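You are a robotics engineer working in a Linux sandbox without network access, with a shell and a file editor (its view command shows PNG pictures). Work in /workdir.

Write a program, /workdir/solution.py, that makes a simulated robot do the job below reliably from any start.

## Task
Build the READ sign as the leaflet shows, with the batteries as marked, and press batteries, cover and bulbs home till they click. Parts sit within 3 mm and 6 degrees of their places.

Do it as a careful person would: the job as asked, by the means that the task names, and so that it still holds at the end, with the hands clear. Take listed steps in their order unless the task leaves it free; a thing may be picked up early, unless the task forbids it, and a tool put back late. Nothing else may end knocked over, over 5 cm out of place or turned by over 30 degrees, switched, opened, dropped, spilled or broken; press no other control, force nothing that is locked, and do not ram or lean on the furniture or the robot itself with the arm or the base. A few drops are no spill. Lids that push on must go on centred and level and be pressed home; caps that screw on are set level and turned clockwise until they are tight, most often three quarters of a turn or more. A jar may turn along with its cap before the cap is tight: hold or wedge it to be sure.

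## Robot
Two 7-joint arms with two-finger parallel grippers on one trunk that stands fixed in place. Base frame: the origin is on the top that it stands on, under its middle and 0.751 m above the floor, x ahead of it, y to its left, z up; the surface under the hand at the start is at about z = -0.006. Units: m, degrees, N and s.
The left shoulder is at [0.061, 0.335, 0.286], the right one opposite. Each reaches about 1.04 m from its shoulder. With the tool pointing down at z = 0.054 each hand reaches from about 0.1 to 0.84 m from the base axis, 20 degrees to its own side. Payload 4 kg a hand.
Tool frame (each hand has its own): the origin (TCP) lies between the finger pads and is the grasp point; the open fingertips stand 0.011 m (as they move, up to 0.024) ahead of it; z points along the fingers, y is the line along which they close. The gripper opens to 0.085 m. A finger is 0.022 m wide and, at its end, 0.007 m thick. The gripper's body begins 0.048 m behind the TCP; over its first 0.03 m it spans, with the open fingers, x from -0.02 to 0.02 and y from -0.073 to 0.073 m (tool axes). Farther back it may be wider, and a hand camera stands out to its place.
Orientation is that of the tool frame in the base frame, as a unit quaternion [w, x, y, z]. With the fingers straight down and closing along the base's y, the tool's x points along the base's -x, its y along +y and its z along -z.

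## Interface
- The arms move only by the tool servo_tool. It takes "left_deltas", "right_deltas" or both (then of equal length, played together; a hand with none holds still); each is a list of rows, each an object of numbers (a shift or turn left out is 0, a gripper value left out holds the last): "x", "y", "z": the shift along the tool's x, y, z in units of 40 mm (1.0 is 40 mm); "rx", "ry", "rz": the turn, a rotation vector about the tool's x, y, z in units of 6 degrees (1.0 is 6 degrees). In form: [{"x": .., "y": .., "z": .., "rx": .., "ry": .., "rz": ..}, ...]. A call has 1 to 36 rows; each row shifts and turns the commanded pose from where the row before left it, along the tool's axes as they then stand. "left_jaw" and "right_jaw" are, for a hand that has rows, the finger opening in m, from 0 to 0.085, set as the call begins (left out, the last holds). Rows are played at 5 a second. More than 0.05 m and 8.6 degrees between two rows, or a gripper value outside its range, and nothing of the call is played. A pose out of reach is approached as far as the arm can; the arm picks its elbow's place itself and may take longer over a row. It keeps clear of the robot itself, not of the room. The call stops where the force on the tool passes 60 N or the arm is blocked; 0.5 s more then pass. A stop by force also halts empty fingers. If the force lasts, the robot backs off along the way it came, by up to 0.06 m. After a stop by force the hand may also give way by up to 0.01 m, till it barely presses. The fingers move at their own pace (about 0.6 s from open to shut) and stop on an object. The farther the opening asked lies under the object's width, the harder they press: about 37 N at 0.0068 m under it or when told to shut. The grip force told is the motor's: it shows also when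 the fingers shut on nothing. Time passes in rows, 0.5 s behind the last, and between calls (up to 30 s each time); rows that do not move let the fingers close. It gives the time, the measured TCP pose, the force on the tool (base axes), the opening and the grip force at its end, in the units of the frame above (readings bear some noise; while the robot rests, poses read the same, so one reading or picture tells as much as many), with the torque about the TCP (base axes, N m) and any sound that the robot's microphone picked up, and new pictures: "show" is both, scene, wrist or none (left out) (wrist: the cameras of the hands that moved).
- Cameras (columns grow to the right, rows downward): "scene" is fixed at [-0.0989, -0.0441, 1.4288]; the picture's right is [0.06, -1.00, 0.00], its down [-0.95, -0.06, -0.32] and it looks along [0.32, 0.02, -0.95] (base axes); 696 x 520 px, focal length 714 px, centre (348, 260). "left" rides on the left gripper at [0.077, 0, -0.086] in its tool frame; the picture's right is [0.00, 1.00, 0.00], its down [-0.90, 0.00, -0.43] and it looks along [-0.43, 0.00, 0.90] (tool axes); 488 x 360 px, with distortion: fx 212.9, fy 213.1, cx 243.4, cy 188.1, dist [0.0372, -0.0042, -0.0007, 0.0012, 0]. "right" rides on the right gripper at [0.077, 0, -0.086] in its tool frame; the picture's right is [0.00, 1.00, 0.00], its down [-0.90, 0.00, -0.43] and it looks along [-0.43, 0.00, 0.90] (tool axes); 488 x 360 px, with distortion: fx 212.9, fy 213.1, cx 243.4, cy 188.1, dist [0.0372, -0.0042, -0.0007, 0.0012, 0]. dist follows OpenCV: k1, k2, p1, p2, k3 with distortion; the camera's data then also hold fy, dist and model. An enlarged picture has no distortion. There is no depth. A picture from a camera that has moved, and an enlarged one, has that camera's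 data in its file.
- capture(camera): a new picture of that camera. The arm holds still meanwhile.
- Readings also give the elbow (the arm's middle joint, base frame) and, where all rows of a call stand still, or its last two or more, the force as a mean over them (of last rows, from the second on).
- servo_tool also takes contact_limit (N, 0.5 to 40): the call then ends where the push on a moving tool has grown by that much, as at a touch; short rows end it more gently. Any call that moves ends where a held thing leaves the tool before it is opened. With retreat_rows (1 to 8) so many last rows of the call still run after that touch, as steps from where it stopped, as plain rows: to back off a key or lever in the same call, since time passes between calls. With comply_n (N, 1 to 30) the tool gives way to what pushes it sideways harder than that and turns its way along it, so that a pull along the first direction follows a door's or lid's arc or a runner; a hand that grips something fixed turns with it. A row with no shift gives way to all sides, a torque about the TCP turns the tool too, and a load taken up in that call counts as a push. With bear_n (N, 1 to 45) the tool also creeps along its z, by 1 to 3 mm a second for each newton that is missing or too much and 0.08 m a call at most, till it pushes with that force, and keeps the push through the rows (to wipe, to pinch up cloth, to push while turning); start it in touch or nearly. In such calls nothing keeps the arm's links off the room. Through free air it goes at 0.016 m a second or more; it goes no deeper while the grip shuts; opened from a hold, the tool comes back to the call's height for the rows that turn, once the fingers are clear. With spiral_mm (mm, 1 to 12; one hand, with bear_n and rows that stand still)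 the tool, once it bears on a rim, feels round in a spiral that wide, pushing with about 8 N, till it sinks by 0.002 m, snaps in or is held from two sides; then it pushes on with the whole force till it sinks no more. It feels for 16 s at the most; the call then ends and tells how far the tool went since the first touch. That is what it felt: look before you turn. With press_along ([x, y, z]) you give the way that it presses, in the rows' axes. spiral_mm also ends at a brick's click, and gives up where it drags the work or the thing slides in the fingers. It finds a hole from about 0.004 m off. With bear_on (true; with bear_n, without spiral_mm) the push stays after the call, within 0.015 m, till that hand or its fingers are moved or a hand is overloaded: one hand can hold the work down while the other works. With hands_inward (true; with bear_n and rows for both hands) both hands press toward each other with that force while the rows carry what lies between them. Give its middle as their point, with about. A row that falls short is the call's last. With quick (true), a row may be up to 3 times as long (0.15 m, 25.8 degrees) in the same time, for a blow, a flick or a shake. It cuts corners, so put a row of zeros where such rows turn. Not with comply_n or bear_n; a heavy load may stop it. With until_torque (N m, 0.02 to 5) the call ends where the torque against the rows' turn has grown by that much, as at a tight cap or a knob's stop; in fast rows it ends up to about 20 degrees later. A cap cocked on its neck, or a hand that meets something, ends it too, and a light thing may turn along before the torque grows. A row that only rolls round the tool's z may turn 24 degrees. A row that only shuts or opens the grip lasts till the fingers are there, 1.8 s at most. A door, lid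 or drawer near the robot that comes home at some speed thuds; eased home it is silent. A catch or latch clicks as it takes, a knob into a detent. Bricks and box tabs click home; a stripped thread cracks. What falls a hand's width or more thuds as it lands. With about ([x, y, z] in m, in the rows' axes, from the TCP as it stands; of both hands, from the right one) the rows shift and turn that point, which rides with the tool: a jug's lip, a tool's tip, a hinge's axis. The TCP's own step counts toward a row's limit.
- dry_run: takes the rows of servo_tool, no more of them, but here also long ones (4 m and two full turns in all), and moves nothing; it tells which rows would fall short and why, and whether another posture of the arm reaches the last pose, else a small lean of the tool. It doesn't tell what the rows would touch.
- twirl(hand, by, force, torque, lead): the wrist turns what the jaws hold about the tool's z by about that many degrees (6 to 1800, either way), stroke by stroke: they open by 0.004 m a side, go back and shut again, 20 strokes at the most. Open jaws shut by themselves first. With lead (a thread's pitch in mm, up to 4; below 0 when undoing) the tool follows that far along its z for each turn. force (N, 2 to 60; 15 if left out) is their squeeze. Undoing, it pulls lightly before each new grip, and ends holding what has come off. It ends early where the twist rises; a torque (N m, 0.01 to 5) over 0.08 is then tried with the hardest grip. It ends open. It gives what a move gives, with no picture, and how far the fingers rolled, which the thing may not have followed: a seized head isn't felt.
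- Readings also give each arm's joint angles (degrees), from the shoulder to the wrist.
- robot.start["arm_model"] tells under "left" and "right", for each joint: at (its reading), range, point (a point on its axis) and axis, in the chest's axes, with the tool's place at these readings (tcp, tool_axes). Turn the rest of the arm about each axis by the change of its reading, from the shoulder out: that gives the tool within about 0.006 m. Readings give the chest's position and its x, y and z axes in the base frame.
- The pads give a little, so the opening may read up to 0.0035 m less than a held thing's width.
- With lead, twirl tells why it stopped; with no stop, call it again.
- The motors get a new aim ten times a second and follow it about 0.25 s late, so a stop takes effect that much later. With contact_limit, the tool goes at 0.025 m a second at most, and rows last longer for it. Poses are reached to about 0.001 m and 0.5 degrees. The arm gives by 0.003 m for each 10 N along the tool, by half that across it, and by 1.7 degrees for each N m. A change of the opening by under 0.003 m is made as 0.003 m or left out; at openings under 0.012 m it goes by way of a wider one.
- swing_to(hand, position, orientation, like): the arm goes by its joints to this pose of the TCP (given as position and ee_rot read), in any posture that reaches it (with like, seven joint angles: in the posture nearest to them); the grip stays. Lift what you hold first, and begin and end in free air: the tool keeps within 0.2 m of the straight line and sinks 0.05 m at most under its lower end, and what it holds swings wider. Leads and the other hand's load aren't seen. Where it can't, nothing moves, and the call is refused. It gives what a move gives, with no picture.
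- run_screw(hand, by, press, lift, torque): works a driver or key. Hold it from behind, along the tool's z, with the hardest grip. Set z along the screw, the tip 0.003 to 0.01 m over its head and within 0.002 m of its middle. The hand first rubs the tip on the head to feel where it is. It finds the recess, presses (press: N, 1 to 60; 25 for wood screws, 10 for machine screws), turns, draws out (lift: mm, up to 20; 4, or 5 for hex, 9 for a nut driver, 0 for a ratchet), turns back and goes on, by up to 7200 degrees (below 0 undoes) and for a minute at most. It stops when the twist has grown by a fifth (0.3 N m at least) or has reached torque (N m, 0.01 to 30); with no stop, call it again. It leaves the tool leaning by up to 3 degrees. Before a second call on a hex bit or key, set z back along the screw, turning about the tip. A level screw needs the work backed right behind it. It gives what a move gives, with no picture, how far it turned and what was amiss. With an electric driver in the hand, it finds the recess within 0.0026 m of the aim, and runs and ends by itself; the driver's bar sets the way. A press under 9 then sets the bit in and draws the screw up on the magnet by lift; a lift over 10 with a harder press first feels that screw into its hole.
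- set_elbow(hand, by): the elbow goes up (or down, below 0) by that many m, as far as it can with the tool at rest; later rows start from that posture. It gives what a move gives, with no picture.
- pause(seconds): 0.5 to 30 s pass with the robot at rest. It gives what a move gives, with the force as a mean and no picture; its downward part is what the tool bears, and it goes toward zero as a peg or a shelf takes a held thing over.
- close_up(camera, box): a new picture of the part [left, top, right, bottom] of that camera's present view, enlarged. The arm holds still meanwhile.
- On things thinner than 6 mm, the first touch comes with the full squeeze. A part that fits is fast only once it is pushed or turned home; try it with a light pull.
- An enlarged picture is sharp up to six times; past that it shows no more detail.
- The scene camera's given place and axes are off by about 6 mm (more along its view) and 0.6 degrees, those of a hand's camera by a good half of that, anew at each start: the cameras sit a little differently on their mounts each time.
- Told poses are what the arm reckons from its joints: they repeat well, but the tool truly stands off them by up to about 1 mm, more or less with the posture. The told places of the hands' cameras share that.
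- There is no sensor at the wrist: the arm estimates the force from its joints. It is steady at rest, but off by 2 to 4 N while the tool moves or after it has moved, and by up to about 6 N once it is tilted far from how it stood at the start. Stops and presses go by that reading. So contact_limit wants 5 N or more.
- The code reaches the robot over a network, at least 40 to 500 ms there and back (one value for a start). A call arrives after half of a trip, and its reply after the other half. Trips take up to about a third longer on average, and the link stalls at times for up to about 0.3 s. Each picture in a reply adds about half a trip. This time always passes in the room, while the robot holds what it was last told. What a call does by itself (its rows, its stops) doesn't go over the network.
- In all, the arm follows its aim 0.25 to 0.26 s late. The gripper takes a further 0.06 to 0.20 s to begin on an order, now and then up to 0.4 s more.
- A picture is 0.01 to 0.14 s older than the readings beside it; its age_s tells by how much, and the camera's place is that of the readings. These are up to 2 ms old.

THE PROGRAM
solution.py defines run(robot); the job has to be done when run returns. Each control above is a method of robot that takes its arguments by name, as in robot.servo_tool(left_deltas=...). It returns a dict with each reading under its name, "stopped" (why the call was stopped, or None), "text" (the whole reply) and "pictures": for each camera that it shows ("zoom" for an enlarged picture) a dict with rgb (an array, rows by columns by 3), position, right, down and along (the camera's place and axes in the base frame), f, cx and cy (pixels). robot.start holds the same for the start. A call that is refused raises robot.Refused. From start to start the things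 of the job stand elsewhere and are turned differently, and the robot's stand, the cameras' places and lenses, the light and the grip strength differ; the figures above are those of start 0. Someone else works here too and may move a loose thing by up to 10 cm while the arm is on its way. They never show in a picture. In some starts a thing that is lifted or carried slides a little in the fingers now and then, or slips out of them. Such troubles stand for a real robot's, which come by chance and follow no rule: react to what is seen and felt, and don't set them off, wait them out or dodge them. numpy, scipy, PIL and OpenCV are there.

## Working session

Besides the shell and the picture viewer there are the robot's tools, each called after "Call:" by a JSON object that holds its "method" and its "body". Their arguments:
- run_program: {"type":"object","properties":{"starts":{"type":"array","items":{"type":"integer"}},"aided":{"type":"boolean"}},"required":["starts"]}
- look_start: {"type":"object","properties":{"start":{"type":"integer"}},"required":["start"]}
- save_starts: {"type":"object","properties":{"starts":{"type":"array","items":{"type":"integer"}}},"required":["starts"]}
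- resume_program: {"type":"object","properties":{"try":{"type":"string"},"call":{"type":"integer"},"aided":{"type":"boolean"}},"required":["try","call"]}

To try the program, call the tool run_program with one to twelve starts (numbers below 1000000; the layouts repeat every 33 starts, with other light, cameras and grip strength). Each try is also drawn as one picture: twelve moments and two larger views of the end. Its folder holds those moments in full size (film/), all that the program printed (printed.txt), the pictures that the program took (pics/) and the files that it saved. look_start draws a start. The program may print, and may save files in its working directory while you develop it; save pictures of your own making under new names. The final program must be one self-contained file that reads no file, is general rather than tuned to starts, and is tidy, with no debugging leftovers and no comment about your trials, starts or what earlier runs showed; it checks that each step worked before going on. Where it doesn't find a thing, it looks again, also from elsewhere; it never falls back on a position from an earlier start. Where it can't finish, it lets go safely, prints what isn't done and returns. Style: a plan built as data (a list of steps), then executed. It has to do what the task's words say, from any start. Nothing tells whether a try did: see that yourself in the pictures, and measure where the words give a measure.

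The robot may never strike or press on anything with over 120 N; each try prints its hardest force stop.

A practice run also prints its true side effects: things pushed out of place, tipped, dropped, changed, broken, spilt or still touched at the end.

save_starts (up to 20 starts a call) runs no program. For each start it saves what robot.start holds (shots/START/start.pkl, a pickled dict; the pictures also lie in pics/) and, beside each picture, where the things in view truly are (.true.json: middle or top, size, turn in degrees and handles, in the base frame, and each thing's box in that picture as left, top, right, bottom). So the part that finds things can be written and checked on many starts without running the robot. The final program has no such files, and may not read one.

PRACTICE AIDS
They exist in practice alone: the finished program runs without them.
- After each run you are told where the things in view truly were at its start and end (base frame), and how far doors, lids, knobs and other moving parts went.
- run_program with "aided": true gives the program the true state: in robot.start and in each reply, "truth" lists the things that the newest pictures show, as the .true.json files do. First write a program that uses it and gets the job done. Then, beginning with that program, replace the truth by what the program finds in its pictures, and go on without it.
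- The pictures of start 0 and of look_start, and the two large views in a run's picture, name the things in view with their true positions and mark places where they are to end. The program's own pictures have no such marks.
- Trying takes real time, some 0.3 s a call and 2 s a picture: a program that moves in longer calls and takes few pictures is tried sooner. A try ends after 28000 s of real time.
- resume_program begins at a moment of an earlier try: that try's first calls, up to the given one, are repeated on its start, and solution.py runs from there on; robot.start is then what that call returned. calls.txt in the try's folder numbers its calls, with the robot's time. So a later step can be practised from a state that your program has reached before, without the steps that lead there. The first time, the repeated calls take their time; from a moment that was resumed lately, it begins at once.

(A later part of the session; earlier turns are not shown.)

Call:
{"method": "run_program", "body": {"starts": [218,200,210,211,212,214,216,222,223,227,228,229]}}

```text
start 218: the program ran to its end; ended at 2199 s after 945 calls; force stops 0; side effects: none; picture: runs/042_start218/film.png
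truly, at the start (base frame, m): teal letter middle [0.351, -0.253, 0.047], turned -89.0 degrees; yellow letter middle [0.352, -0.353, 0.047], turned -89.0 degrees; purple letter middle [0.246, -0.254, 0.047], turned -89.0 degrees; pink letter middle [0.247, -0.354, 0.047], turned -89.0 degrees; rechargeable battery middle [0.454, 0.03, 0.007], turned -93.0 degrees; rechargeable battery middle [0.351, 0.009, 0.007], turned -85.0 degrees; battery cover middle [0.445, -0.145, 0.01], turned -126.0 degrees; pink bulb middle [0.129, 0.262, 0.002], turned 161.0 degrees; pink bulb middle [0.425, 0.298, 0.01], turned 156.0 degrees; yellow bulb middle [0.364, 0.251, 0.01], turned 152.0 degrees; yellow bulb middle [0.349, 0.295, 0.01], turned 160.0 degrees; teal bulb middle [0.393, 0.34, 0.01], turned -117.0 degrees; teal bulb middle [0.37, 0.41, 0.01], turned 64.0 degrees; purple bulb middle [0.187, 0.346, 0.01], turned 16.0 degrees; purple bulb middle [0.187, 0.21, 0.01], turned -68.0 degrees; wing nut middle [0.532, -0.047, 0.134], turned -89.0 degrees
truly, at the end (base frame, m): teal letter middle [0.264, -0.048, 0.063], turned -89.0 degrees; yellow letter middle [0.263, 0.031, 0.063], turned -90.0 degrees; purple letter middle [0.264, -0.129, 0.063], turned -90.0 degrees; pink letter middle [0.263, 0.112, 0.063], turned -90.0 degrees; rechargeable battery middle [0.314, -0.04, 0.035], turned -89.0 degrees; rechargeable battery middle [0.313, 0.024, 0.035], turned -90.0 degrees; battery cover middle [0.313, -0.008, 0.038], turned -90.0 degrees; pink bulb middle [0.21, 0.131, 0.035], turned 80.0 degrees; pink bulb middle [0.211, 0.091, 0.035], turned -134.0 degrees; yellow bulb middle [0.211, 0.051, 0.035], turned -134.0 degrees; yellow bulb middle [0.211, 0.011, 0.035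], turned -150.0 degrees; teal bulb middle [0.212, -0.029, 0.035], turned -165.0 degrees; teal bulb middle [0.212, -0.069, 0.035], turned 180.0 degrees; purple bulb middle [0.212, -0.149, 0.035], turned -74.0 degrees; purple bulb middle [0.212, -0.109, 0.035], turned 120.0 degrees; purple t-shirt middle [0.271, 0.555, 0.036], its own corners (two of the hem, then the upper outer ends) [[0.28, 0.461, -0.004], [0.252, 0.565, -0.006], [0.4, 0.476, 0.004], [0.212, 0.486, -0.007]], the middle of its top edge [0.302, 0.665, -0.003], 12% lying open
The sign is built.

start 200: the program ran to its end; ended at 2402 s after 926 calls; force stops 1, the hardest at 60 N; side effects: none; picture: runs/042_start200/film.png
truly, at the start (base frame, m): teal letter middle [0.356, -0.284, 0.048], turned -92.0 degrees; yellow letter middle [0.352, -0.384, 0.048], turned -92.0 degrees; purple letter middle [0.251, -0.279, 0.048], turned -92.0 degrees; pink letter middle [0.247, -0.379, 0.048], turned -92.0 degrees; rechargeable battery middle [0.407, -0.149, 0.008], turned 176.0 degrees; rechargeable battery middle [0.466, -0.233, 0.008], turned -72.0 degrees; battery cover middle [0.459, -0.065, 0.011], turned -107.0 degrees; pink bulb middle [0.173, 0.171, 0.004], turned 152.0 degrees; pink bulb middle [0.262, 0.245, 0.023], turned -92.0 degrees; yellow bulb middle [0.168, 0.215, 0.003], turned -152.0 degrees; yellow bulb middle [0.206, 0.357, 0.01], turned 122.0 degrees; teal bulb middle [0.106, 0.069, 0.003], turned -3.0 degrees; teal bulb middle [0.336, 0.338, 0.023], turned -92.0 degrees; purple bulb middle [0.395, 0.334, 0.011], turned -106.0 degrees; purple bulb middle [0.373, 0.211, 0.011], turned -80.0 degrees; wing nut middle [0.55, -0.006, 0.135], turned -92.0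 degrees
truly, at the end (base frame, m): teal letter middle [0.279, -0.076, 0.064], turned -93.0 degrees; yellow letter middle [0.282, 0.005, 0.064], turned -92.0 degrees; purple letter middle [0.276, -0.155, 0.064], turned -92.0 degrees; pink letter middle [0.286, 0.084, 0.064], turned -92.0 degrees; rechargeable battery middle [0.332, -0.006, 0.036], turned -92.0 degrees; rechargeable battery middle [0.329, -0.07, 0.036], turned -93.0 degrees; battery cover middle [0.331, -0.038, 0.039], turned -92.0 degrees; pink bulb middle [0.234, 0.106, 0.036], turned -138.0 degrees; pink bulb middle [0.232, 0.066, 0.036], turned 82.0 degrees; yellow bulb middle [0.231, 0.026, 0.036], turned 54.0 degrees; yellow bulb middle [0.229, -0.014, 0.036], turned -167.0 degrees; teal bulb middle [0.228, -0.054, 0.036], turned 53.0 degrees; teal bulb middle [0.226, -0.094, 0.036], turned 82.0 degrees; purple bulb middle [0.223, -0.174, 0.036], turned 177.0 degrees; purple bulb middle [0.225, -0.134, 0.036], turned -161.0 degrees; purple t-shirt middle [0.316, 0.527, 0.037], its own corners (two of the hem, then the upper outer ends) [[0.32, 0.433, -0.003], [0.297, 0.539, -0.005], [0.441, 0.442, 0.005], [0.253, 0.461, -0.005]], the middle of its top edge [0.352, 0.636, -0.002], 12% lying open
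The sign is built.

start 210: the program ran to its end; ended at 2258 s after 918 calls; force stops 0; side effects: none; picture: runs/042_start210/film.png
truly, at the start (base frame, m): teal letter middle [0.332, -0.255, 0.052], turned -95.0 degrees; yellow letter middle [0.324, -0.355, 0.052], turned -95.0 degrees; purple letter middle [0.227, -0.247, 0.052], turned -95.0 degrees; pink letter middle [0.219, -0.347, 0.052], turned -95.0 degrees; rechargeable battery middle [0.399, -0.102, 0.012], turned 133.0 degrees; rechargeable battery middle [0.44, -0.171, 0.012], turned -136.0 degrees; battery cover middle [0.478, -0.005, 0.014], turned 72.0 degrees; pink bulb middle [0.396, 0.38, 0.015], turned -33.0 degrees; pink bulb middle [0.415, 0.231, 0.015], turned 75.0 degrees; yellow bulb middle [0.437, 0.347, 0.015], turned 21.0 degrees; yellow bulb middle [0.227, 0.402, 0.015], turned -81.0 degrees; teal bulb middle [0.396, 0.29, 0.015], turned -72.0 degrees; teal bulb middle [0.195, 0.217, 0.014], turned -120.0 degrees; purple bulb middle [0.183, 0.258, 0.007], turned -126.0 degrees; purple bulb middle [0.463, 0.259, 0.015], turned 78.0 degrees; leaflet middle [0.657, 0.047, 0.35], turned -95.0 degrees
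truly, at the end (base frame, m): teal letter middle [0.264, -0.044, 0.068], turned -95.0 degrees; yellow letter middle [0.27, 0.035, 0.068], turned -95.0 degrees; purple letter middle [0.258, -0.124, 0.068], turned -95.0 degrees; pink letter middle [0.277, 0.115, 0.068], turned -95.0 degrees; rechargeable battery middle [0.319, 0.023, 0.04], turned -94.0 degrees; rechargeable battery middle [0.314, -0.04, 0.04], turned -94.0 degrees; battery cover middle [0.317, -0.009, 0.043], turned 85.0 degrees; pink bulb middle [0.223, 0.099, 0.04], turned -140.0 degrees; pink bulb middle [0.226, 0.139, 0.04], turned 157.0 degrees; yellow bulb middle [0.217, 0.02, 0.04], turned -171.0 degrees; yellow bulb middle [0.22, 0.059, 0.04], turned -170.0 degrees; teal bulb middle [0.21, -0.06, 0.04], turned -170.0 degrees; teal bulb middle [0.214, -0.02, 0.04], turned -131.0 degrees; purple bulb middle [0.207, -0.1, 0.04], turned 116.0 degrees; purple bulb middle [0.204, -0.14, 0.04], turned 159.0 degrees; purple t-shirt middle [0.326, 0.556, 0.041], its own corners (two of the hem, then the upper outer ends) [[0.326, 0.462, 0.001], [0.308, 0.569, -0.001], [0.448, 0.466, 0.009], [0.261, 0.493, -0.002]], the middle of its top edge [0.367, 0.664, 0.002], 12% lying open
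Setback with the letter R: the letter R is no longer where it was
Setback with the pink bulb: it does not go into its seat the way that it is held
The sign is built.

start 211: the program ran to its end; ended at 2070 s after 843 calls; force stops 0; side effects: none; picture: runs/042_start211/film.png
truly, at the start (base frame, m): teal letter middle [0.347, -0.235, 0.054], turned -96.0 degrees; yellow letter middle [0.336, -0.334, 0.054], turned -96.0 degrees; purple letter middle [0.243, -0.224, 0.054], turned -96.0 degrees; pink letter middle [0.232, -0.323, 0.054], turned -96.0 degrees; rechargeable battery middle [0.452, 0.195, 0.014], turned -9.0 degrees; rechargeable battery middle [0.432, -0.2, 0.013], turned 177.0 degrees; battery cover middle [0.449, -0.042, 0.017], turned -160.0 degrees; pink bulb middle [0.422, 0.311, 0.016], turned -147.0 degrees; pink bulb middle [0.149, 0.174, 0.009], turned 31.0 degrees; yellow bulb middle [0.249, 0.397, 0.016], turned 71.0 degrees; yellow bulb middle [0.455, 0.394, 0.016], turned -15.0 degrees; teal bulb middle [0.221, 0.274, 0.016], turned 139.0 degrees; teal bulb middle [0.495, 0.256, 0.016], turned -81.0 degrees; purple bulb middle [0.408, 0.438, 0.016], turned 97.0 degrees; purple bulb middle [0.426, 0.24, 0.016], turned 172.0 degrees; wing nut middle [0.551, -0.051, 0.141], turned -96.0 degrees
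truly, at the end (base frame, m): teal letter middle [0.284, -0.022, 0.07], turned -96.0 degrees; yellow letter middle [0.293, 0.057, 0.07], turned -96.0 degrees; purple letter middle [0.276, -0.101, 0.07], turned -97.0 degrees; rechargeable battery middle [0.342, 0.044, 0.042], turned -96.0 degrees; rechargeable battery middle [0.335, -0.02, 0.041], turned -96.0 degrees; battery cover middle [0.338, 0.012, 0.045], turned 84.0 degrees; pink bulb middle [0.248, 0.122, 0.042], turned -156.0 degrees; pink bulb middle [0.252, 0.162, 0.042], turned -167.0 degrees; yellow bulb middle [0.243, 0.083, 0.042], turned -157.0 degrees; yellow bulb middle [0.239, 0.043, 0.042], turned -142.0 degrees; teal bulb middle [0.235, 0.003, 0.042], turned -157.0 degrees; teal bulb middle [0.23, -0.037, 0.042], turned -172.0 degrees; purple bulb middle [0.222, -0.116, 0.042], turned 173.0 degrees; purple bulb middle [0.226, -0.076, 0.042], turned -172.0 degrees; purple t-shirt middle [0.362, 0.577, 0.043], its own corners (two of the hem, then the upper outer ends) [[0.36, 0.483, 0.002], [0.344, 0.59, 0.001], [0.482, 0.483, 0.011], [0.295, 0.515, 0.0]], the middle of its top edge [0.406, 0.683, 0.003], 12% lying open
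Setback with the battery: the fingers missed it
Setback with the battery: the battery or something near it has moved
The sign is built.

start 212: the program ran to its end; ended at 2435 s after 1034 calls; force stops 0; side effects: none; picture: runs/042_start212/film.png
truly, at the start (base frame, m): teal letter middle [0.348, -0.332, 0.05], turned -91.0 degrees; yellow letter middle [0.347, -0.432, 0.05], turned -91.0 degrees; purple letter middle [0.243, -0.331, 0.05], turned -91.0 degrees; pink letter middle [0.242, -0.431, 0.05], turned -91.0 degrees; rechargeable battery middle [0.482, 0.122, 0.008], turned 175.0 degrees; rechargeable battery middle [0.378, 0.068, 0.009], turned 102.0 degrees; battery cover middle [0.422, -0.241, 0.013], turned -174.0 degrees; pink bulb middle [0.426, 0.24, 0.013], turned -8.0 degrees; pink bulb middle [0.166, 0.17, 0.007], turned -115.0 degrees; yellow bulb middle [0.31, 0.145, 0.025], turned -91.0 degrees; teal bulb middle [0.412, 0.181, 0.013], turned -148.0 degrees; teal bulb middle [0.399, 0.301, 0.013], turned 45.0 degrees; purple bulb middle [0.355, 0.228, 0.013], turned -130.0 degrees; purple bulb middle [0.366, 0.146, 0.013], turned -1.0 degrees; blotter pad middle [0.638, -0.351, 0.141], turned -1.0 degrees; blotter pad middle [0.637, -0.436, 0.141], turned -1.0 degrees
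truly, at the end (base frame, m): teal letter middle [0.266, -0.126, 0.066], turned -91.0 degrees; yellow letter middle [0.267, -0.046, 0.066], turned -91.0 degrees; purple letter middle [0.265, -0.207, 0.066], turned -91.0 degrees; pink letter middle [0.269, 0.033, 0.066], turned -91.0 degrees; rechargeable battery middle [0.316, -0.119, 0.038], turned -91.0 degrees; rechargeable battery middle [0.317, -0.055, 0.037], turned -91.0 degrees; battery cover middle [0.316, -0.087, 0.041], turned 89.0 degrees; pink bulb middle [0.216, 0.015, 0.038], turned -152.0 degrees; pink bulb middle [0.217, 0.055, 0.038], turned 118.0 degrees; yellow bulb middle [0.215, -0.065, 0.038], turned 33.0 degrees; yellow bulb middle [0.215, -0.025, 0.038], turned 174.0 degrees; teal bulb middle [0.214, -0.105, 0.038], turned 179.0 degrees; teal bulb middle [0.213, -0.145, 0.038], turned 119.0 degrees; purple bulb middle [0.212, -0.225, 0.038], turned 90.0 degrees; purple bulb middle [0.213, -0.185, 0.038], turned 165.0 degrees; purple t-shirt middle [0.287, 0.478, 0.039], its own corners (two of the hem, then the upper outer ends) [[0.294, 0.384, -0.002], [0.268, 0.489, -0.003], [0.415, 0.395, 0.007], [0.226, 0.41, -0.004]], the middle of its top edge [0.321, 0.587, -0.001], 12% lying open
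Setback with the battery: it does not keep still in the fingers
Setback with the battery: the fingers missed it
Setback with the battery: the battery or something near it has moved
The sign is built.

start 214: the program ran to its end; ended at 2277 s after 983 calls; force stops 0; side effects: none; picture: runs/042_start214/film.png
truly, at the start (base frame, m): teal letter middle [0.322, -0.295, 0.047], turned -88.0 degrees; yellow letter middle [0.325, -0.395, 0.047], turned -88.0 degrees; purple letter middle [0.217, -0.298, 0.047], turned -88.0 degrees; pink letter middle [0.22, -0.398, 0.047], turned -88.0 degrees; rechargeable battery middle [0.412, 0.144, 0.007], turned -85.0 degrees; rechargeable battery middle [0.428, -0.084, 0.007], turned -4.0 degrees; battery cover middle [0.367, -0.179, 0.01], turned 84.0 degrees; pink bulb middle [0.135, 0.204, 0.01], turned -153.0 degrees; pink bulb middle [0.324, 0.211, 0.01], turned -35.0 degrees; yellow bulb middle [0.255, 0.376, 0.009], turned 86.0 degrees; yellow bulb middle [0.325, 0.349, 0.01], turned -81.0 degrees; teal bulb middle [0.401, 0.237, 0.01], turned 0.0 degrees; teal bulb middle [0.206, 0.361, 0.01], turned -54.0 degrees; purple bulb middle [0.091, 0.267, 0.002], turned -146.0 degrees; purple bulb middle [0.144, 0.156, 0.01], turned 94.0 degrees; wing nut middle [0.497, -0.005, 0.134], turned -88.0 degrees
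truly, at the end (base frame, m): teal letter middle [0.231, -0.093, 0.063], turned -88.0 degrees; yellow letter middle [0.229, -0.013, 0.063], turned -88.0 degrees; purple letter middle [0.233, -0.173, 0.063], turned -88.0 degrees; pink letter middle [0.226, 0.067, 0.063], turned -88.0 degrees; rechargeable battery middle [0.28, -0.084, 0.035], turned -88.0 degrees; rechargeable battery middle [0.278, -0.02, 0.035], turned -88.0 degrees; battery cover middle [0.279, -0.052, 0.038], turned -88.0 degrees; pink bulb middle [0.173, 0.085, 0.035], turned 152.0 degrees; pink bulb middle [0.174, 0.045, 0.035], turned 121.0 degrees; yellow bulb middle [0.176, 0.005, 0.035], turned -148.0 degrees; yellow bulb middle [0.177, -0.035, 0.035], turned -178.0 degrees; teal bulb middle [0.178, -0.075, 0.035], turned -163.0 degrees; teal bulb middle [0.179, -0.115, 0.035], turned 153.0 degrees; purple bulb middle [0.182, -0.195, 0.035], turned -91.0 degrees; purple bulb middle [0.181, -0.155, 0.035], turned -179.0 degrees; purple t-shirt middle [0.225, 0.511, 0.036], its own corners (two of the hem, then the upper outer ends) [[0.236, 0.417, -0.004], [0.206, 0.521, -0.006], [0.357, 0.434, 0.004], [0.168, 0.441, -0.007]], the middle of its top edge [0.254, 0.622, -0.003], 12% lying open
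Setback with the cover: the cover is no longer where it was
Setback with the yellow bulb: it does not go into its seat the way that it is held
The sign is built.

start 216: the program ran to its end; ended at 2155 s after 891 calls; force stops 0; side effects: none; picture: runs/042_start216/film.png
truly, at the start (base frame, m): teal letter middle [0.371, -0.212, 0.046], turned -89.0 degrees; yellow letter middle [0.372, -0.312, 0.046], turned -89.0 degrees; purple letter middle [0.266, -0.213, 0.046], turned -89.0 degrees; pink letter middle [0.267, -0.313, 0.046], turned -89.0 degrees; rechargeable battery middle [0.481, -0.112, 0.006], turned -98.0 degrees; rechargeable battery middle [0.422, 0.079, 0.01], turned 91.0 degrees; battery cover middle [0.423, -0.051, 0.009], turned -89.0 degrees; pink bulb middle [0.407, 0.384, 0.009], turned 38.0 degrees; pink bulb middle [0.318, 0.456, 0.009], turned 106.0 degrees; yellow bulb middle [0.175, 0.307, 0.004], turned -163.0 degrees; yellow bulb middle [0.319, 0.264, 0.021], turned -89.0 degrees; teal bulb middle [0.385, 0.423, 0.009], turned -151.0 degrees; teal bulb middle [0.366, 0.289, 0.009], turned -140.0 degrees; purple bulb middle [0.419, 0.329, 0.009], turned 93.0 degrees; purple bulb middle [0.138, 0.41, 0.001], turned -153.0 degrees; wing nut middle [0.549, 0.076, 0.133], turned -89.0 degrees
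truly, at the end (base frame, m): teal letter middle [0.282, -0.008, 0.062], turned -89.0 degrees; yellow letter middle [0.281, 0.072, 0.062], turned -89.0 degrees; purple letter middle [0.283, -0.088, 0.062], turned -89.0 degrees; pink letter middle [0.279, 0.151, 0.062], turned -89.0 degrees; rechargeable battery middle [0.332, 0.001, 0.034], turned -89.0 degrees; rechargeable battery middle [0.33, 0.065, 0.034], turned -89.0 degrees; battery cover middle [0.331, 0.033, 0.037], turned -89.0 degrees; pink bulb middle [0.226, 0.171, 0.034], turned -150.0 degrees; pink bulb middle [0.227, 0.131, 0.034], turned -103.0 degrees; yellow bulb middle [0.229, 0.051, 0.034], turned -180.0 degrees; yellow bulb middle [0.228, 0.091, 0.034], turned 81.0 degrees; teal bulb middle [0.23, -0.029, 0.034], turned -165.0 degrees; teal bulb middle [0.229, 0.011, 0.034], turned -165.0 degrees; purple bulb middle [0.231, -0.069, 0.034], turned -178.0 degrees; purple bulb middle [0.232, -0.109, 0.034], turned -89.0 degrees; purple t-shirt middle [0.286, 0.596, 0.035], its own corners (two of the hem, then the upper outer ends) [[0.295, 0.502, -0.005], [0.267, 0.606, -0.007], [0.416, 0.517, 0.003], [0.227, 0.526, -0.008]], the middle of its top edge [0.316, 0.707, -0.004], 12% lying open
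The sign is built.

start 222: the program ran to its end; ended at 2592 s after 1014 calls; force stops 0; side effects: none; picture: runs/042_start222/film.png
truly, at the start (base frame, m): teal letter middle [0.356, -0.354, 0.048], turned -91.0 degrees; yellow letter middle [0.355, -0.454, 0.048], turned -91.0 degrees; purple letter middle [0.251, -0.353, 0.048], turned -91.0 degrees; pink letter middle [0.25, -0.453, 0.048], turned -91.0 degrees; rechargeable battery middle [0.459, 0.1, 0.008], turned 29.0 degrees; rechargeable battery middle [0.472, -0.078, 0.008], turned -115.0 degrees; battery cover middle [0.377, -0.184, 0.011], turned 86.0 degrees; pink bulb middle [0.45, 0.213, 0.011], turned -58.0 degrees; pink bulb middle [0.246, 0.171, 0.023], turned -91.0 degrees; yellow bulb middle [0.169, 0.284, 0.004], turned -121.0 degrees; yellow bulb middle [0.19, 0.195, 0.011], turned 93.0 degrees; teal bulb middle [0.161, 0.231, 0.004], turned 177.0 degrees; teal bulb middle [0.405, 0.302, 0.011], turned 31.0 degrees; purple bulb middle [0.396, 0.15, 0.011], turned -160.0 degrees; purple bulb middle [0.369, 0.241, 0.011], turned 77.0 degrees; wing nut middle [0.541, -0.071, 0.135], turned -91.0 degrees
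truly, at the end (base frame, m): teal letter middle [0.272, -0.148, 0.064], turned -91.0 degrees; yellow letter middle [0.273, -0.069, 0.064], turned -90.0 degrees; purple letter middle [0.271, -0.228, 0.064], turned -91.0 degrees; pink letter middle [0.275, 0.012, 0.064], turned -91.0 degrees; rechargeable battery middle [0.322, -0.141, 0.036], turned -91.0 degrees; rechargeable battery middle [0.323, -0.077, 0.036], turned -90.0 degrees; battery cover middle [0.323, -0.109, 0.04], turned -91.0 degrees; pink bulb middle [0.222, -0.008, 0.037], turned 119.0 degrees; pink bulb middle [0.222, 0.032, 0.037], turned 148.0 degrees; yellow bulb middle [0.221, -0.088, 0.037], turned 179.0 degrees; yellow bulb middle [0.221, -0.048, 0.037], turned -166.0 degrees; teal bulb middle [0.22, -0.128, 0.037], turned 105.0 degrees; teal bulb middle [0.22, -0.168, 0.037], turned 119.0 degrees; purple bulb middle [0.219, -0.208, 0.037], turned -180.0 degrees; purple bulb middle [0.219, -0.248, 0.037], turned -110.0 degrees; purple t-shirt middle [0.29, 0.456, 0.037], its own corners (two of the hem, then the upper outer ends) [[0.298, 0.361, -0.003], [0.272, 0.466, -0.005], [0.42, 0.374, 0.006], [0.23, 0.387, -0.005]], the middle of its top edge [0.324, 0.565, -0.002], 12% lying open
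Setback with the letter E: the right arm stopped on its way: stopped (right hand): the held thing left the tool; the commanded pose is now the measured one
Setback with the letter E: the letter E slipped out of the fingers
Setback with the pink bulb: it does not keep still in the fingers
The sign is built.

start 223: the program ran to its end; ended at 2186 s after 912 calls; force stops 0; side effects: none; picture: runs/042_start223/film.png
truly, at the start (base frame, m): teal letter middle [0.337, -0.282, 0.051], turned -93.0 degrees; yellow letter middle [0.332, -0.382, 0.051], turned -93.0 degrees; purple letter middle [0.232, -0.277, 0.051], turned -93.0 degrees; pink letter middle [0.227, -0.377, 0.051], turned -93.0 degrees; rechargeable battery middle [0.38, -0.015, 0.011], turned -44.0 degrees; rechargeable battery middle [0.45, -0.18, 0.011], turned -146.0 degrees; battery cover middle [0.47, 0.004, 0.014], turned 93.0 degrees; pink bulb middle [0.428, 0.198, 0.014], turned -33.0 degrees; pink bulb middle [0.155, 0.295, 0.006], turned -150.0 degrees; yellow bulb middle [0.297, 0.42, 0.006], turned -12.0 degrees; yellow bulb middle [0.108, 0.194, 0.006], turned 0.0 degrees; teal bulb middle [0.132, 0.377, 0.006], turned -48.0 degrees; teal bulb middle [0.383, 0.351, 0.014], turned -25.0 degrees; purple bulb middle [0.365, 0.282, 0.014], turned -137.0 degrees; purple bulb middle [0.192, 0.246, 0.013], turned 150.0 degrees; wing nut middle [0.53, -0.086, 0.138], turned -93.0 degrees
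truly, at the end (base frame, m): teal letter middle [0.262, -0.073, 0.067], turned -93.0 degrees; yellow letter middle [0.266, 0.007, 0.067], turned -93.0 degrees; purple letter middle [0.258, -0.153, 0.067], turned -93.0 degrees; pink letter middle [0.27, 0.087, 0.067], turned -93.0 degrees; rechargeable battery middle [0.315, -0.004, 0.039], turned -93.0 degrees; rechargeable battery middle [0.312, -0.068, 0.039], turned -93.0 degrees; battery cover middle [0.314, -0.036, 0.042], turned 87.0 degrees; pink bulb middle [0.217, 0.069, 0.039], turned -153.0 degrees; pink bulb middle [0.218, 0.109, 0.039], turned 9.0 degrees; yellow bulb middle [0.213, -0.011, 0.039], turned -5.0 degrees; yellow bulb middle [0.215, 0.029, 0.039], turned 136.0 degrees; teal bulb middle [0.209, -0.091, 0.039], turned 53.0 degrees; teal bulb middle [0.211, -0.051, 0.039], turned -168.0 degrees; purple bulb middle [0.205, -0.171, 0.039], turned 162.0 degrees; purple bulb middle [0.207, -0.131, 0.039], turned 117.0 degrees; purple t-shirt middle [0.303, 0.529, 0.04], its own corners (two of the hem, then the upper outer ends) [[0.309, 0.435, 0.0], [0.285, 0.541, -0.002], [0.428, 0.443, 0.008], [0.24, 0.464, -0.003]], the middle of its top edge [0.34, 0.638, 0.001], 12% lying open
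The sign is built.

start 227: the program ran to its end; ended at 1930 s after 858 calls; force stops 0; side effects: none; picture: runs/042_start227/film.png
truly, at the start (base frame, m): teal letter middle [0.411, -0.252, 0.047], turned -85.0 degrees; yellow letter middle [0.42, -0.351, 0.047], turned -85.0 degrees; purple letter middle [0.307, -0.261, 0.047], turned -85.0 degrees; pink letter middle [0.315, -0.36, 0.047], turned -85.0 degrees; rechargeable battery middle [0.48, 0.199, 0.007], turned -86.0 degrees; rechargeable battery middle [0.482, -0.002, 0.007], turned -150.0 degrees; battery cover middle [0.486, -0.111, 0.01], turned -65.0 degrees; pink bulb middle [0.354, 0.38, 0.01], turned -174.0 degrees; pink bulb middle [0.253, 0.261, 0.022], turned -85.0 degrees; yellow bulb middle [0.189, 0.344, 0.01], turned -107.0 degrees; yellow bulb middle [0.38, 0.242, 0.01], turned -179.0 degrees; teal bulb middle [0.16, 0.283, 0.002], turned 156.0 degrees; teal bulb middle [0.409, 0.373, 0.01], turned 179.0 degrees; purple bulb middle [0.37, 0.283, 0.01], turned -101.0 degrees; purple bulb middle [0.427, 0.253, 0.01], turned 115.0 degrees; blotter pad middle [0.702, -0.242, 0.139], turned 5.0 degrees
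truly, at the end (base frame, m): teal letter middle [0.309, -0.056, 0.063], turned -85.0 degrees; yellow letter middle [0.302, 0.025, 0.063], turned -85.0 degrees; purple letter middle [0.316, -0.135, 0.063], turned -85.0 degrees; pink letter middle [0.296, 0.104, 0.063], turned -85.0 degrees; rechargeable battery middle [0.358, -0.043, 0.035], turned -86.0 degrees; rechargeable battery middle [0.353, 0.021, 0.035], turned -85.0 degrees; battery cover middle [0.355, -0.011, 0.038], turned 95.0 degrees; pink bulb middle [0.246, 0.08, 0.035], turned -146.0 degrees; pink bulb middle [0.242, 0.12, 0.035], turned 145.0 degrees; yellow bulb middle [0.252, 0.0, 0.035], turned 142.0 degrees; yellow bulb middle [0.249, 0.04, 0.035], turned -175.0 degrees; teal bulb middle [0.255, -0.04, 0.035], turned -146.0 degrees; teal bulb middle [0.259, -0.079, 0.035], turned -177.0 degrees; purple bulb middle [0.265, -0.159, 0.035], turned 170.0 degrees; purple bulb middle [0.262, -0.119, 0.035], turned 167.0 degrees; purple t-shirt middle [0.271, 0.548, 0.036], its own corners (two of the hem, then the upper outer ends) [[0.287, 0.455, -0.004], [0.251, 0.557, -0.006], [0.406, 0.479, 0.004], [0.218, 0.475, -0.006]], the middle of its top edge [0.294, 0.661, -0.003], 12% lying open
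The sign is built.

start 228: the program ran to its end; ended at 1163 s after 389 calls; force stops 0; side effects: none; picture: runs/042_start228/film.png
truly, at the start (base frame, m): teal letter middle [0.37, -0.235, 0.049], turned -93.0 degrees; yellow letter middle [0.364, -0.335, 0.049], turned -93.0 degrees; purple letter middle [0.265, -0.229, 0.049], turned -93.0 degrees; pink letter middle [0.26, -0.329, 0.049], turned -93.0 degrees; rechargeable battery middle [0.504, 0.198, 0.008], turned -11.0 degrees; rechargeable battery middle [0.436, 0.177, 0.008], turned -122.0 degrees; battery cover middle [0.51, -0.071, 0.008], turned 87.0 degrees; pink bulb middle [0.233, 0.432, 0.011], turned 47.0 degrees; pink bulb middle [0.469, 0.373, 0.011], turned 53.0 degrees; yellow bulb middle [0.159, 0.242, 0.004], turned 63.0 degrees; yellow bulb middle [0.201, 0.379, 0.004], turned -115.0 degrees; teal bulb middle [0.403, 0.244, 0.011], turned -148.0 degrees; teal bulb middle [0.423, 0.318, 0.011], turned 68.0 degrees; purple bulb middle [0.171, 0.114, 0.004], turned -179.0 degrees; purple bulb middle [0.422, 0.37, 0.011], turned 31.0 degrees; wing nut middle [0.568, 0.039, 0.136], turned -93.0 degrees
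truly, at the end (base frame, m): teal letter middle [0.37, -0.235, 0.049], turned -93.0 degrees; yellow letter middle [0.365, -0.335, 0.049], turned -93.0 degrees; purple letter middle [0.265, -0.229, 0.049], turned -93.0 degrees; pink letter middle [0.26, -0.329, 0.049], turned -93.0 degrees; rechargeable battery middle [0.347, -0.021, 0.036], turned -93.0 degrees; rechargeable battery middle [0.35, 0.043, 0.036], turned -93.0 degrees; battery cover middle [0.566, -0.124, 0.004], turned 82.0 degrees; pink bulb middle [0.233, 0.432, 0.011], turned 47.0 degrees; pink bulb middle [0.469, 0.373, 0.011], turned 53.0 degrees; yellow bulb middle [0.159, 0.242, 0.004], turned 63.0 degrees; yellow bulb middle [0.201, 0.379, 0.004], turned -115.0 degrees; teal bulb middle [0.403, 0.244, 0.011], turned -148.0 degrees; teal bulb middle [0.423, 0.318, 0.011], turned 68.0 degrees; purple bulb middle [0.171, 0.114, 0.004], turned -179.0 degrees; purple bulb middle [0.422, 0.37, 0.011], turned 31.0 degrees; purple t-shirt middle [0.342, 0.576, 0.038], its own corners (two of the hem, then the upper outer ends) [[0.345, 0.482, -0.003], [0.324, 0.588, -0.004], [0.466, 0.489, 0.006], [0.279, 0.511, -0.005]], the middle of its top edge [0.38, 0.685, -0.002], 12% lying open
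Setback with the cover: the cover or something near it has moved
Setback with the cover: no room to press the cover
Setback with the cover: no room to press the cover
Setback with the cover: no room to press the cover
Setback with the cover: no room to press the cover
Setback with the cover: no room to press the cover
Setback with the cover: no room to press the cover
Setback with the cover: no room to press the cover
Setback with the cover: no room to press the cover
Setback with the cover: no room to press the cover
Setback with the cover: no room to press the cover
Setback with the cover: no room to press the cover
Setback with the cover: no room to press the cover
Setback with the cover: no room to press the cover
Not done: cover, letter R, letter E, letter A, letter D, pink bulb, pink bulb, yellow bulb, yellow bulb, teal bulb, teal bulb, purple bulb, purple bulb

start 229: the program ran to its end; ended at 1875 s after 832 calls; force stops 0; side effects: none; picture: runs/042_start229/film.png
truly, at the start (base frame, m): teal letter middle [0.371, -0.357, 0.047], turned -92.0 degrees; yellow letter middle [0.368, -0.457, 0.047], turned -92.0 degrees; purple letter middle [0.266, -0.353, 0.047], turned -92.0 degrees; pink letter middle [0.263, -0.453, 0.047], turned -92.0 degrees; rechargeable battery middle [0.429, -0.142, 0.007], turned 152.0 degrees; rechargeable battery middle [0.394, 0.103, 0.007], turned -108.0 degrees; battery cover middle [0.439, -0.248, 0.01], turned -93.0 degrees; pink bulb middle [0.197, 0.047, 0.005], turned -110.0 degrees; pink bulb middle [0.231, 0.253, 0.01], turned 54.0 degrees; yellow bulb middle [0.392, 0.204, 0.01], turned -158.0 degrees; yellow bulb middle [0.196, 0.141, 0.002], turned 127.0 degrees; teal bulb middle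 [0.483, 0.132, 0.01], turned 43.0 degrees; teal bulb middle [0.346, 0.264, 0.022], turned -92.0 degrees; purple bulb middle [0.467, 0.205, 0.01], turned -135.0 degrees; purple bulb middle [0.432, 0.293, 0.01], turned -122.0 degrees; wing nut middle [0.563, -0.078, 0.134], turned -92.0 degrees
truly, at the end (base frame, m): teal letter middle [0.292, -0.149, 0.063], turned -92.0 degrees; yellow letter middle [0.295, -0.069, 0.063], turned -92.0 degrees; purple letter middle [0.289, -0.229, 0.063], turned -92.0 degrees; pink letter middle [0.298, 0.011, 0.063], turned -92.0 degrees; rechargeable battery middle [0.345, -0.079, 0.035], turned -92.0 degrees; rechargeable battery middle [0.342, -0.143, 0.035], turned -92.0 degrees; battery cover middle [0.343, -0.111, 0.038], turned -93.0 degrees; pink bulb middle [0.247, 0.033, 0.035], turned -169.0 degrees; pink bulb middle [0.245, -0.007, 0.035], turned 170.0 degrees; yellow bulb middle [0.242, -0.087, 0.035], turned 179.0 degrees; yellow bulb middle [0.244, -0.047, 0.035], turned -133.0 degrees; teal bulb middle [0.241, -0.127, 0.035], turned 118.0 degrees; teal bulb middle [0.239, -0.167, 0.035], turned -158.0 degrees; purple bulb middle [0.238, -0.207, 0.035], turned 117.0 degrees; purple bulb middle [0.236, -0.247, 0.035], turned 132.0 degrees; purple t-shirt middle [0.324, 0.454, 0.036], its own corners (two of the hem, then the upper outer ends) [[0.329, 0.36, -0.004], [0.306, 0.465, -0.006], [0.451, 0.369, 0.004], [0.263, 0.387, -0.007]], the middle of its top edge [0.36, 0.563, -0.003], 12% lying open
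Setback with the pink bulb: no clear way for the left arm
The sign is built.
```

```bash
cd /workdir && ls && ls dev src && wc -l src/*.py solution.py && cmp solution.py dev/final_042.py && echo same; ls tries 2>/dev/null | tail -20
```

```text
dev
pics
runs
shots
solution.py
src
start0
dev:
allt.pkl
c147.py
c28.py
cal0.py
cal007.pkl
dbg.py
ed.py
exp_lib.py
fallen.py
final_037.py
final_040.py
final_042.py
frames.pkl
hooks.py
lay.py
lg
lib0.py
lint.py
load.py
mk.sh
mont.py
pm.py
reg.py
s28.py
syn.py
x1.py
x2.py
x3.py
x4.py
x5.py
x6.py
x7.py
x8.py
x9.py

src:
10_geometry.py
20_arm.py
40_vision.py
45_kit.py
46_parts.py
47_finding.py
48_plan.py
50_rig.py
60_sign.py
70_bench.py
75_lookout.py
80_planner.py
90_builder.py
   203 src/10_geometry.py
   151 src/20_arm.py
   215 src/40_vision.py
    41 src/45_kit.py
   142 src/46_parts.py
   233 src/47_finding.py
    33 src/48_plan.py
   344 src/50_rig.py
    98 src/60_sign.py
   209 src/70_bench.py
   145 src/75_lookout.py
   281 src/80_planner.py
   258 src/90_builder.py
  2353 solution.py
  4706 total
same
```

```bash
cd /workdir && cat src/80_planner.py
```

```text
# ---------------------------------------------------------------- choosing grips

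RELEASE = 0.005  # how much wider than a part the fingers open to let go of it
ABOVE = 0.04  # from this height the hand comes straight down on its goal
# Room between the open pads and the part, how far the closing pads turn the part, and the cost.
STRAIGHT_GRIPS = [(0.012, 0, 0), (0.008, 0, 0.7), (0.004, 0, 2)]
TURNING_GRIPS = [(0.008 + 0.0009 * abs(twist), twist, abs(twist) / 2) for twist in (-12, 12, -24, 24, -36, 36)]


@dataclass
class Grip:
    """A way to take hold of a part, or a stack of such ways."""
    tool: np.ndarray  # the tool's pose as the fingers close
    in_part: np.ndarray  # the same once they hold the part, in its frame
    width: float
    opening: float

    def __getitem__(self, index):
        return Grip(*(values[index] for values in vars(self).values()))


@dataclass
class Move:
    """Which hand takes a part how, and the pose that it takes it to."""
    part: Part
    hand: str
    grip: Grip
    goal: np.ndarray
    cost: float
    seat: Seat = None  # None where the part is only laid down


def lean_of(tools):
    return angle_between(tools[..., :3, 2], -Z)


def grips_on(part):
    """Many ways to take hold of a part as it lies, and their costs."""
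    styles = np.array(STRAIGHT_GRIPS if part.kind.is_round else STRAIGHT_GRIPS + TURNING_GRIPS)
    style, pitch, flip, aside, depth = combinations(
        range(len(styles)), range(-80, 81, 10), [0, 180],
        [0, -0.0035, 0.0035, -0.0065, 0.0065], [0.0035, 0.005, 0.0075, 0.0095, 0.016])
    spare, twist, cost = styles[style.astype(int)].T
    cost = cost + (aside / 0.0035) ** 2 + (0.007 / depth) ** 2
    found = []
    for pinch in part.kind.pinches:
        centre, across = at(part.pose, pinch.centre), axes_of(part.pose) @ pinch.across
        if abs(across[2]) > 0.72:
            continue
        down = unit(across[2] * across - Z)
        axes = np.stack([np.cross(across, down), across, down], -1) @ turn(Y, pitch) @ turn(Z, flip)
        about_centre = pose(axes=axes) @ pose(np.c_[aside, 0 * aside, depth - fingertip(pinch.width)])
        tools = pose(centre, turn(Z, twist)) @ about_centre
        found.append((tools, inverse(part.pose) @ shifted(about_centre, centre), np.full(len(cost), pinch.width),
                      np.minimum(pinch.width + spare, WIDEST_JAW),
                      cost + pinch.cost + (lean_of(tools) / 40) ** 2 + (across[2] / 0.25) ** 2))
    *columns, cost = (np.concatenate(column) for column in zip(*found))
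    grips = Grip(*columns)
    tries = sum(ramp(distance, 0.03, 0.005) * ramp(angle, 45, 10)
                for distance, angle in (gap(tool, grips.tool) for tool in part.tried_grips))
    return grips, np.where(tries < 2.5, cost + 4 * tries, np.inf)


def way_out(tools):
    """Poses on the way from a grip: straight up a little, then back along the fingers."""
    return [tools] + [shifted(tools, 0.015 * Z) @ pose(-back * Z) for back in (0, 0.016, 0.033, 0.05)]


def way_in(goals):
    """Poses on the way down to a goal."""
    return [shifted(goals, height * Z) for height in np.linspace(ABOVE, 0, 3)]


def crowding(tools, jaws, solids):
    """A cost for how near the hand comes to things; infinite where it would touch them."""
    cost, jaws = np.zeros(len(tools)), np.broadcast_to(jaws, len(tools))
    for jaw in np.unique(jaws):
        for balls, least, ample in ((gripper_balls(jaw), 0.003, 0.014), (finger_balls(jaw), 0.0008, 0.004)):
            rows = (jaws == jaw) & np.isfinite(cost)
            room = clearances(moved_balls(tools[rows], balls), solids, ample)
            cost[rows] += np.where(room.min(1) < least, np.inf, norm(ramp(room, ample, least) ** 2))
    return cost


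def worst_crowding(stages):
    """The greatest crowding of each row over stages of (tools, jaws, solids)."""
    cost = np.zeros(len(stages[0][0]))
    for tools, jaws, solids in stages:
        rows = np.isfinite(cost)
        cost[rows] = np.maximum(cost[rows], crowding(tools[rows], np.broadcast_to(jaws, len(cost))[rows], solids))
    return cost


def cheapest_first(cost, size):
    """The indices of the finite costs, in batches."""
    order = np.argsort(cost, kind="stable")[:np.isfinite(cost).sum()]
    return (order[start:start + size] for start in range(0, len(order), size))


class Planner:
    """Finds grips that suit both the place where a part lies and the place where it is to go."""
    EASY = 13  # the cost up to which a move is not worth improving on

    def __init__(self, rig, bench):
        self.rig, self.bench = rig, bench

    def with_reach(self, cost, stages, hands=HANDS):
        """The costs (hand, row) with the strain of the arm's worst posture over stages of tool poses."""
        strain, rows = np.zeros((len(hands), len(cost))), np.isfinite(cost)
        if rows.any():
            strain[:, rows] = [np.max([self.rig.best_postures(hand, tools[rows], self.bench.solids())[1]
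                                       for tools in stages], 0) for hand in hands]
        shoulders = np.array([[self.rig.arms[hand].shoulder] for hand in hands])
        return cost + strain + 2 * norm(place_of(stages[0]) - shoulders) ** 2

    def surroundings(self, part):
        """What a hand has to keep clear of, but for this part."""
        return self.bench.solids(part) + self.rig.stand() + self.rig.berth()

    def picking_cost(self, part, grips):
        others = self.surroundings(part)
        everything = others + [solid.within(part.pose) for solid in part.kind.solids]
        way = way_out(grips.tool)
        cost = worst_crowding([stage for tools in way
                               for stage in ((tools, grips.width, others), (tools, grips.opening, everything))])
        for width in np.unique(grips.width):
            rows = (grips.width == width) & np.isfinite(cost)
            room = [clearance(moved_balls(grips.in_part[rows], hand_balls(width)), part.kind.solids, 0.001)]
            room += [clearance(moved_balls(tools[rows] @ inverse(grips.in_part[rows]), part.kind.balls),
                               self.bench.solids(part) + self.rig.stand(), 0.001) for tools in way[2:]]
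            cost[rows] += np.where(np.min(room, 0) < -0.001, np.inf, 0)
        return self.with_reach(cost, [way[0], way[-1]])

    def placing_cost(self, part, tools, widths, hands=HANDS):
        others, way = self.surroundings(part), way_in(tools)
        cost = worst_crowding([(tools, widths, others)] + [(stage, widths + RELEASE, others) for stage in way[::-1]])
        return self.with_reach(cost, [way[0], way[-1]], hands)

    @staticmethod
    def leaning_cost(goals, in_part):
        """The cost (grip, goal) of how far the hand leans at the goal."""
        lean = np.degrees(np.arccos(np.clip(-in_part[..., :3, 2] @ goals[:, 2, :3].T, -1, 1)))
        return np.where(lean < 82, (lean / 30) ** 2, np.inf)

    def move(self, part, goals, goal_cost):
        """A good way to take a part to one of the goals; None if there is none."""
        grips, cost = grips_on(part)
        at_goal = np.concatenate([(self.leaning_cost(goals, some) + goal_cost).min(1)
                                  for some in np.array_split(grips.in_part, 20)])
        best, least, patience = None, np.inf, 8
        for batch in cheapest_first(cost + at_goal, 600):
            if patience <= 0 or cost[batch[0]] + at_goal[batch[0]] > least - 1:
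                break
            patience -= best is not None
            some = grips[batch]
            so_far = ((cost[batch] + self.picking_cost(part, some))[..., None]
                      + self.leaning_cost(goals, some.in_part) + goal_cost)
            for pairs in itertools.islice(cheapest_first(so_far.min(0).ravel(), 300), 4):
                i, j = np.unravel_index(pairs, so_far.shape[1:])
                if so_far[:, i, j].min() > least - 0.5:
                    break
                total = so_far[:, i, j] + self.placing_cost(part, goals[j] @ some.in_part[i], some.width[i])
                if total.min() < least:
                    hand, pair = np.unravel_index(total.argmin(), total.shape)
                    least = total.min()
                    best = Move(part, HANDS[hand], some[i[pair]], goals[j[pair]], least)
        return best

    def move_into(self, part, seat):
        """A move into a seat; None if there is none, or if something lies on the seat."""
        swept = np.vstack([moved_balls(frame, part.kind.balls) for frame in way_in(self.bench.home(seat))])
        if self.bench.loose_near(swept, 0.001, part):
            return None
        move = self.move(part, *self.seat_goals(seat))
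        return move and replace(move, seat=seat)

    def move_aside(self, part):
        return self.move(part, *self.spare_goals(part, place_of(part.pose)))

    def move_toward(self, part, seat, stops):
        """The first move of a way into a seat on which the part is laid down so many times; or None."""
        if not stops:
            return self.move_into(part, seat)
        goals, cost = self.spare_goals(part, place_of(part.pose))
        moves, lying = [], part.pose
        for _ in range(6):
            if (move := self.move(part, goals, cost)) is None:
                break
            part.pose = self.bench.settled(part.kind, move.goal)
            onward = self.move_toward(part, seat, stops - 1)
            part.pose = lying
            if onward:
                moves.append(replace(move, cost=move.cost + onward.cost))
                if onward.cost < stops * self.EASY:
                    break
            cost = cost + [10 * (gap(part.kind.nearest_alike(goal, move.goal), move.goal)[1] < 40) for goal in goals]
        return min(moves, key=lambda move: move.cost, default=None)

    def obstacles(self, part, seat):
        """The loose parts that stand in the way of taking this one or of putting it into its seat."""
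        tidied = copy.copy(self.bench)
        tidied.parts = [other for other in self.bench.parts if other is part or not other.is_loose]
        planner = Planner(self.rig, tidied)
        move = planner.move_into(part, seat) or planner.move_aside(part)
        if move is None:
            return []
        tools = np.array(way_out(move.grip.tool) + way_in(move.goal @ move.grip.in_part))
        swept = np.vstack([*moved_balls(tools, hand_balls(move.grip.opening)),
                           *moved_balls(tools @ inverse(move.grip.in_part), part.kind.balls)])
        return self.bench.loose_near(swept, 0.003, part)

    def goal_for(self, move, goals, goal_cost, leeway=0.0):
        """The best goal for a part that is held already and may be let go this much too high; or None."""
        tools = goals @ move.grip.in_part
        cost = (goal_cost + self.leaning_cost(goals, move.grip.in_part) + gap(move.goal, goals)[1] / 15
                + self.placing_cost(move.part, shifted(tools, leeway * Z), move.grip.width, [move.hand])[0])
        return goals[cost.argmin()] if np.isfinite(cost.min()) else None

    def places_to_leave(self, move):
        """Poses in which to lay a held part down, the best first; at last the one that it was taken from."""
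        held = replace(move, goal=self.rig.tool(move.hand) @ inverse(move.grip.in_part))
        goals, cost = self.spare_goals(move.part, place_of(held.goal))
        for _ in range(3):
            if (goal := self.goal_for(held, goals, cost, 0.002)) is None:
                break
            yield goal
            cost = cost + 20 * (gap(goal, goals)[1] < 45)
        yield move.grip.tool @ inverse(move.grip.in_part)

    def seat_goals(self, seat):
        """The poses in which a part fills a seat, and their costs."""
        return self.bench.home(seat) @ pose(axes=turn(Z, seat.kind.spins)), np.zeros(len(seat.kind.spins))

    def spare_goals(self, part, near):
        """Poses in which a part can lie on a free spot of the mat or the table, and their costs."""
        kind, frame = part.kind, self.bench.frame
        things = self.bench.solids(part)[len(FLOORS):] + self.rig.stand()
        spots = combinations(np.arange(-0.2, 0.17, 0.015), np.arange(-0.42, 0.43, 0.02), [0]).T
        headroom = clearance(moved_balls(frame @ pose(spots), np.array([[0, 0, 0.1, 0]])), things, 0.11)
        spot_cost = norm(apply(frame, spots) - near) / 0.1 + 12 * ramp(headroom, 0.11, 0.03) ** 2
        for tool in part.tried_grips:
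            spot_cost += 3 * ramp(norm((apply(frame, spots) - place_of(tool))[:, :2]), 0.13, 0.07)
        goals, costs = [], []
        for (rest, unhandy), yaw in itertools.product(kind.rests, turn(Z, ALL_ROUND[::2])):
            points = kind.points @ (yaw @ rest).T
            low, high = (spots + points.min(0))[:, :2], (spots + points.max(0))[:, :2]
            on_mat = np.all((low > MAT_LOW + 0.005) & (high < MAT_HIGH - 0.005), 1)
            beside = np.any((high < MAT_LOW - 0.02) | (low > MAT_HIGH + 0.02), 1)
            poses = frame @ pose(spots + (TABLE * beside - points[:, 2].min())[:, None] * Z, yaw @ rest)
            room = clearance(moved_balls(poses, kind.balls[::3]), things, 0.04)
            cost = np.where((on_mat | beside) & (room > 0.01), spot_cost + 8 * ramp(room, 0.04, 0.01) ** 2, np.inf)
            goals.extend(poses[cost.argmin()] @ pose(axes=turn(Z, kind.spins)))
            costs.extend([cost.min() + unhandy] * len(kind.spins))
        return np.array(goals), np.array(costs)

    def press(self, part):
        """The hand and the tool pose that put the shut fingertips on top of a part."""
        top = place_of(part.pose) + (part.kind.points @ part.pose[2, :3]).max() * Z
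        yaw, lean, roll = combinations(ALL_ROUND, [0, -12, 12, -30, 30, -50, 50], [0, 90])
        axes = axes_of(self.bench.sign) @ turn(Z, yaw) @ turn(Y, lean) @ DOWN @ turn(Z, roll)
        lowest = fingertip(0) * Z - [0.009, 0.005, 0] * np.sign(axes[:, 2].round(2))
        tools = pose(top, axes) @ pose(-lowest)
        cost = self.placing_cost(part, tools, 0.0) + np.abs(lean) / 3
        if np.isinf(cost.min()):
            raise Setback(f"no room to press the {part.kind.name}")
        hand, best = np.unravel_index(cost.argmin(), cost.shape)
        return HANDS[hand], tools[best]

    def drag(self, part):
        """The same, with the shift along the bench that gives the part most room."""
        hand, tool = self.press(part)
        things, shifts = self.bench.solids(part)[len(FLOORS):] + self.rig.stand(), circle(0.018, 16)
        room = sum(clearance(moved_balls(shifted(part.pose, share * shifts + lift * Z), part.kind.balls), things)
                   for share, lift in ((0.3, 0), (0.6, 0), (1, 0), (1, 0.09)))
        starts = shifted(tool, -shifts / 4 * part.kind.is_round)  # a round part rolls along the fingertips
        cost = crowding(starts, 0.0, things) + crowding(shifted(starts, shifts), 0.0, things) - 500 * room
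        if np.isinf(cost.min()):
            raise Setback(f"no grip suits the {part.kind.name}")
        return hand, starts[cost.argmin()], shifts[cost.argmin()]
```

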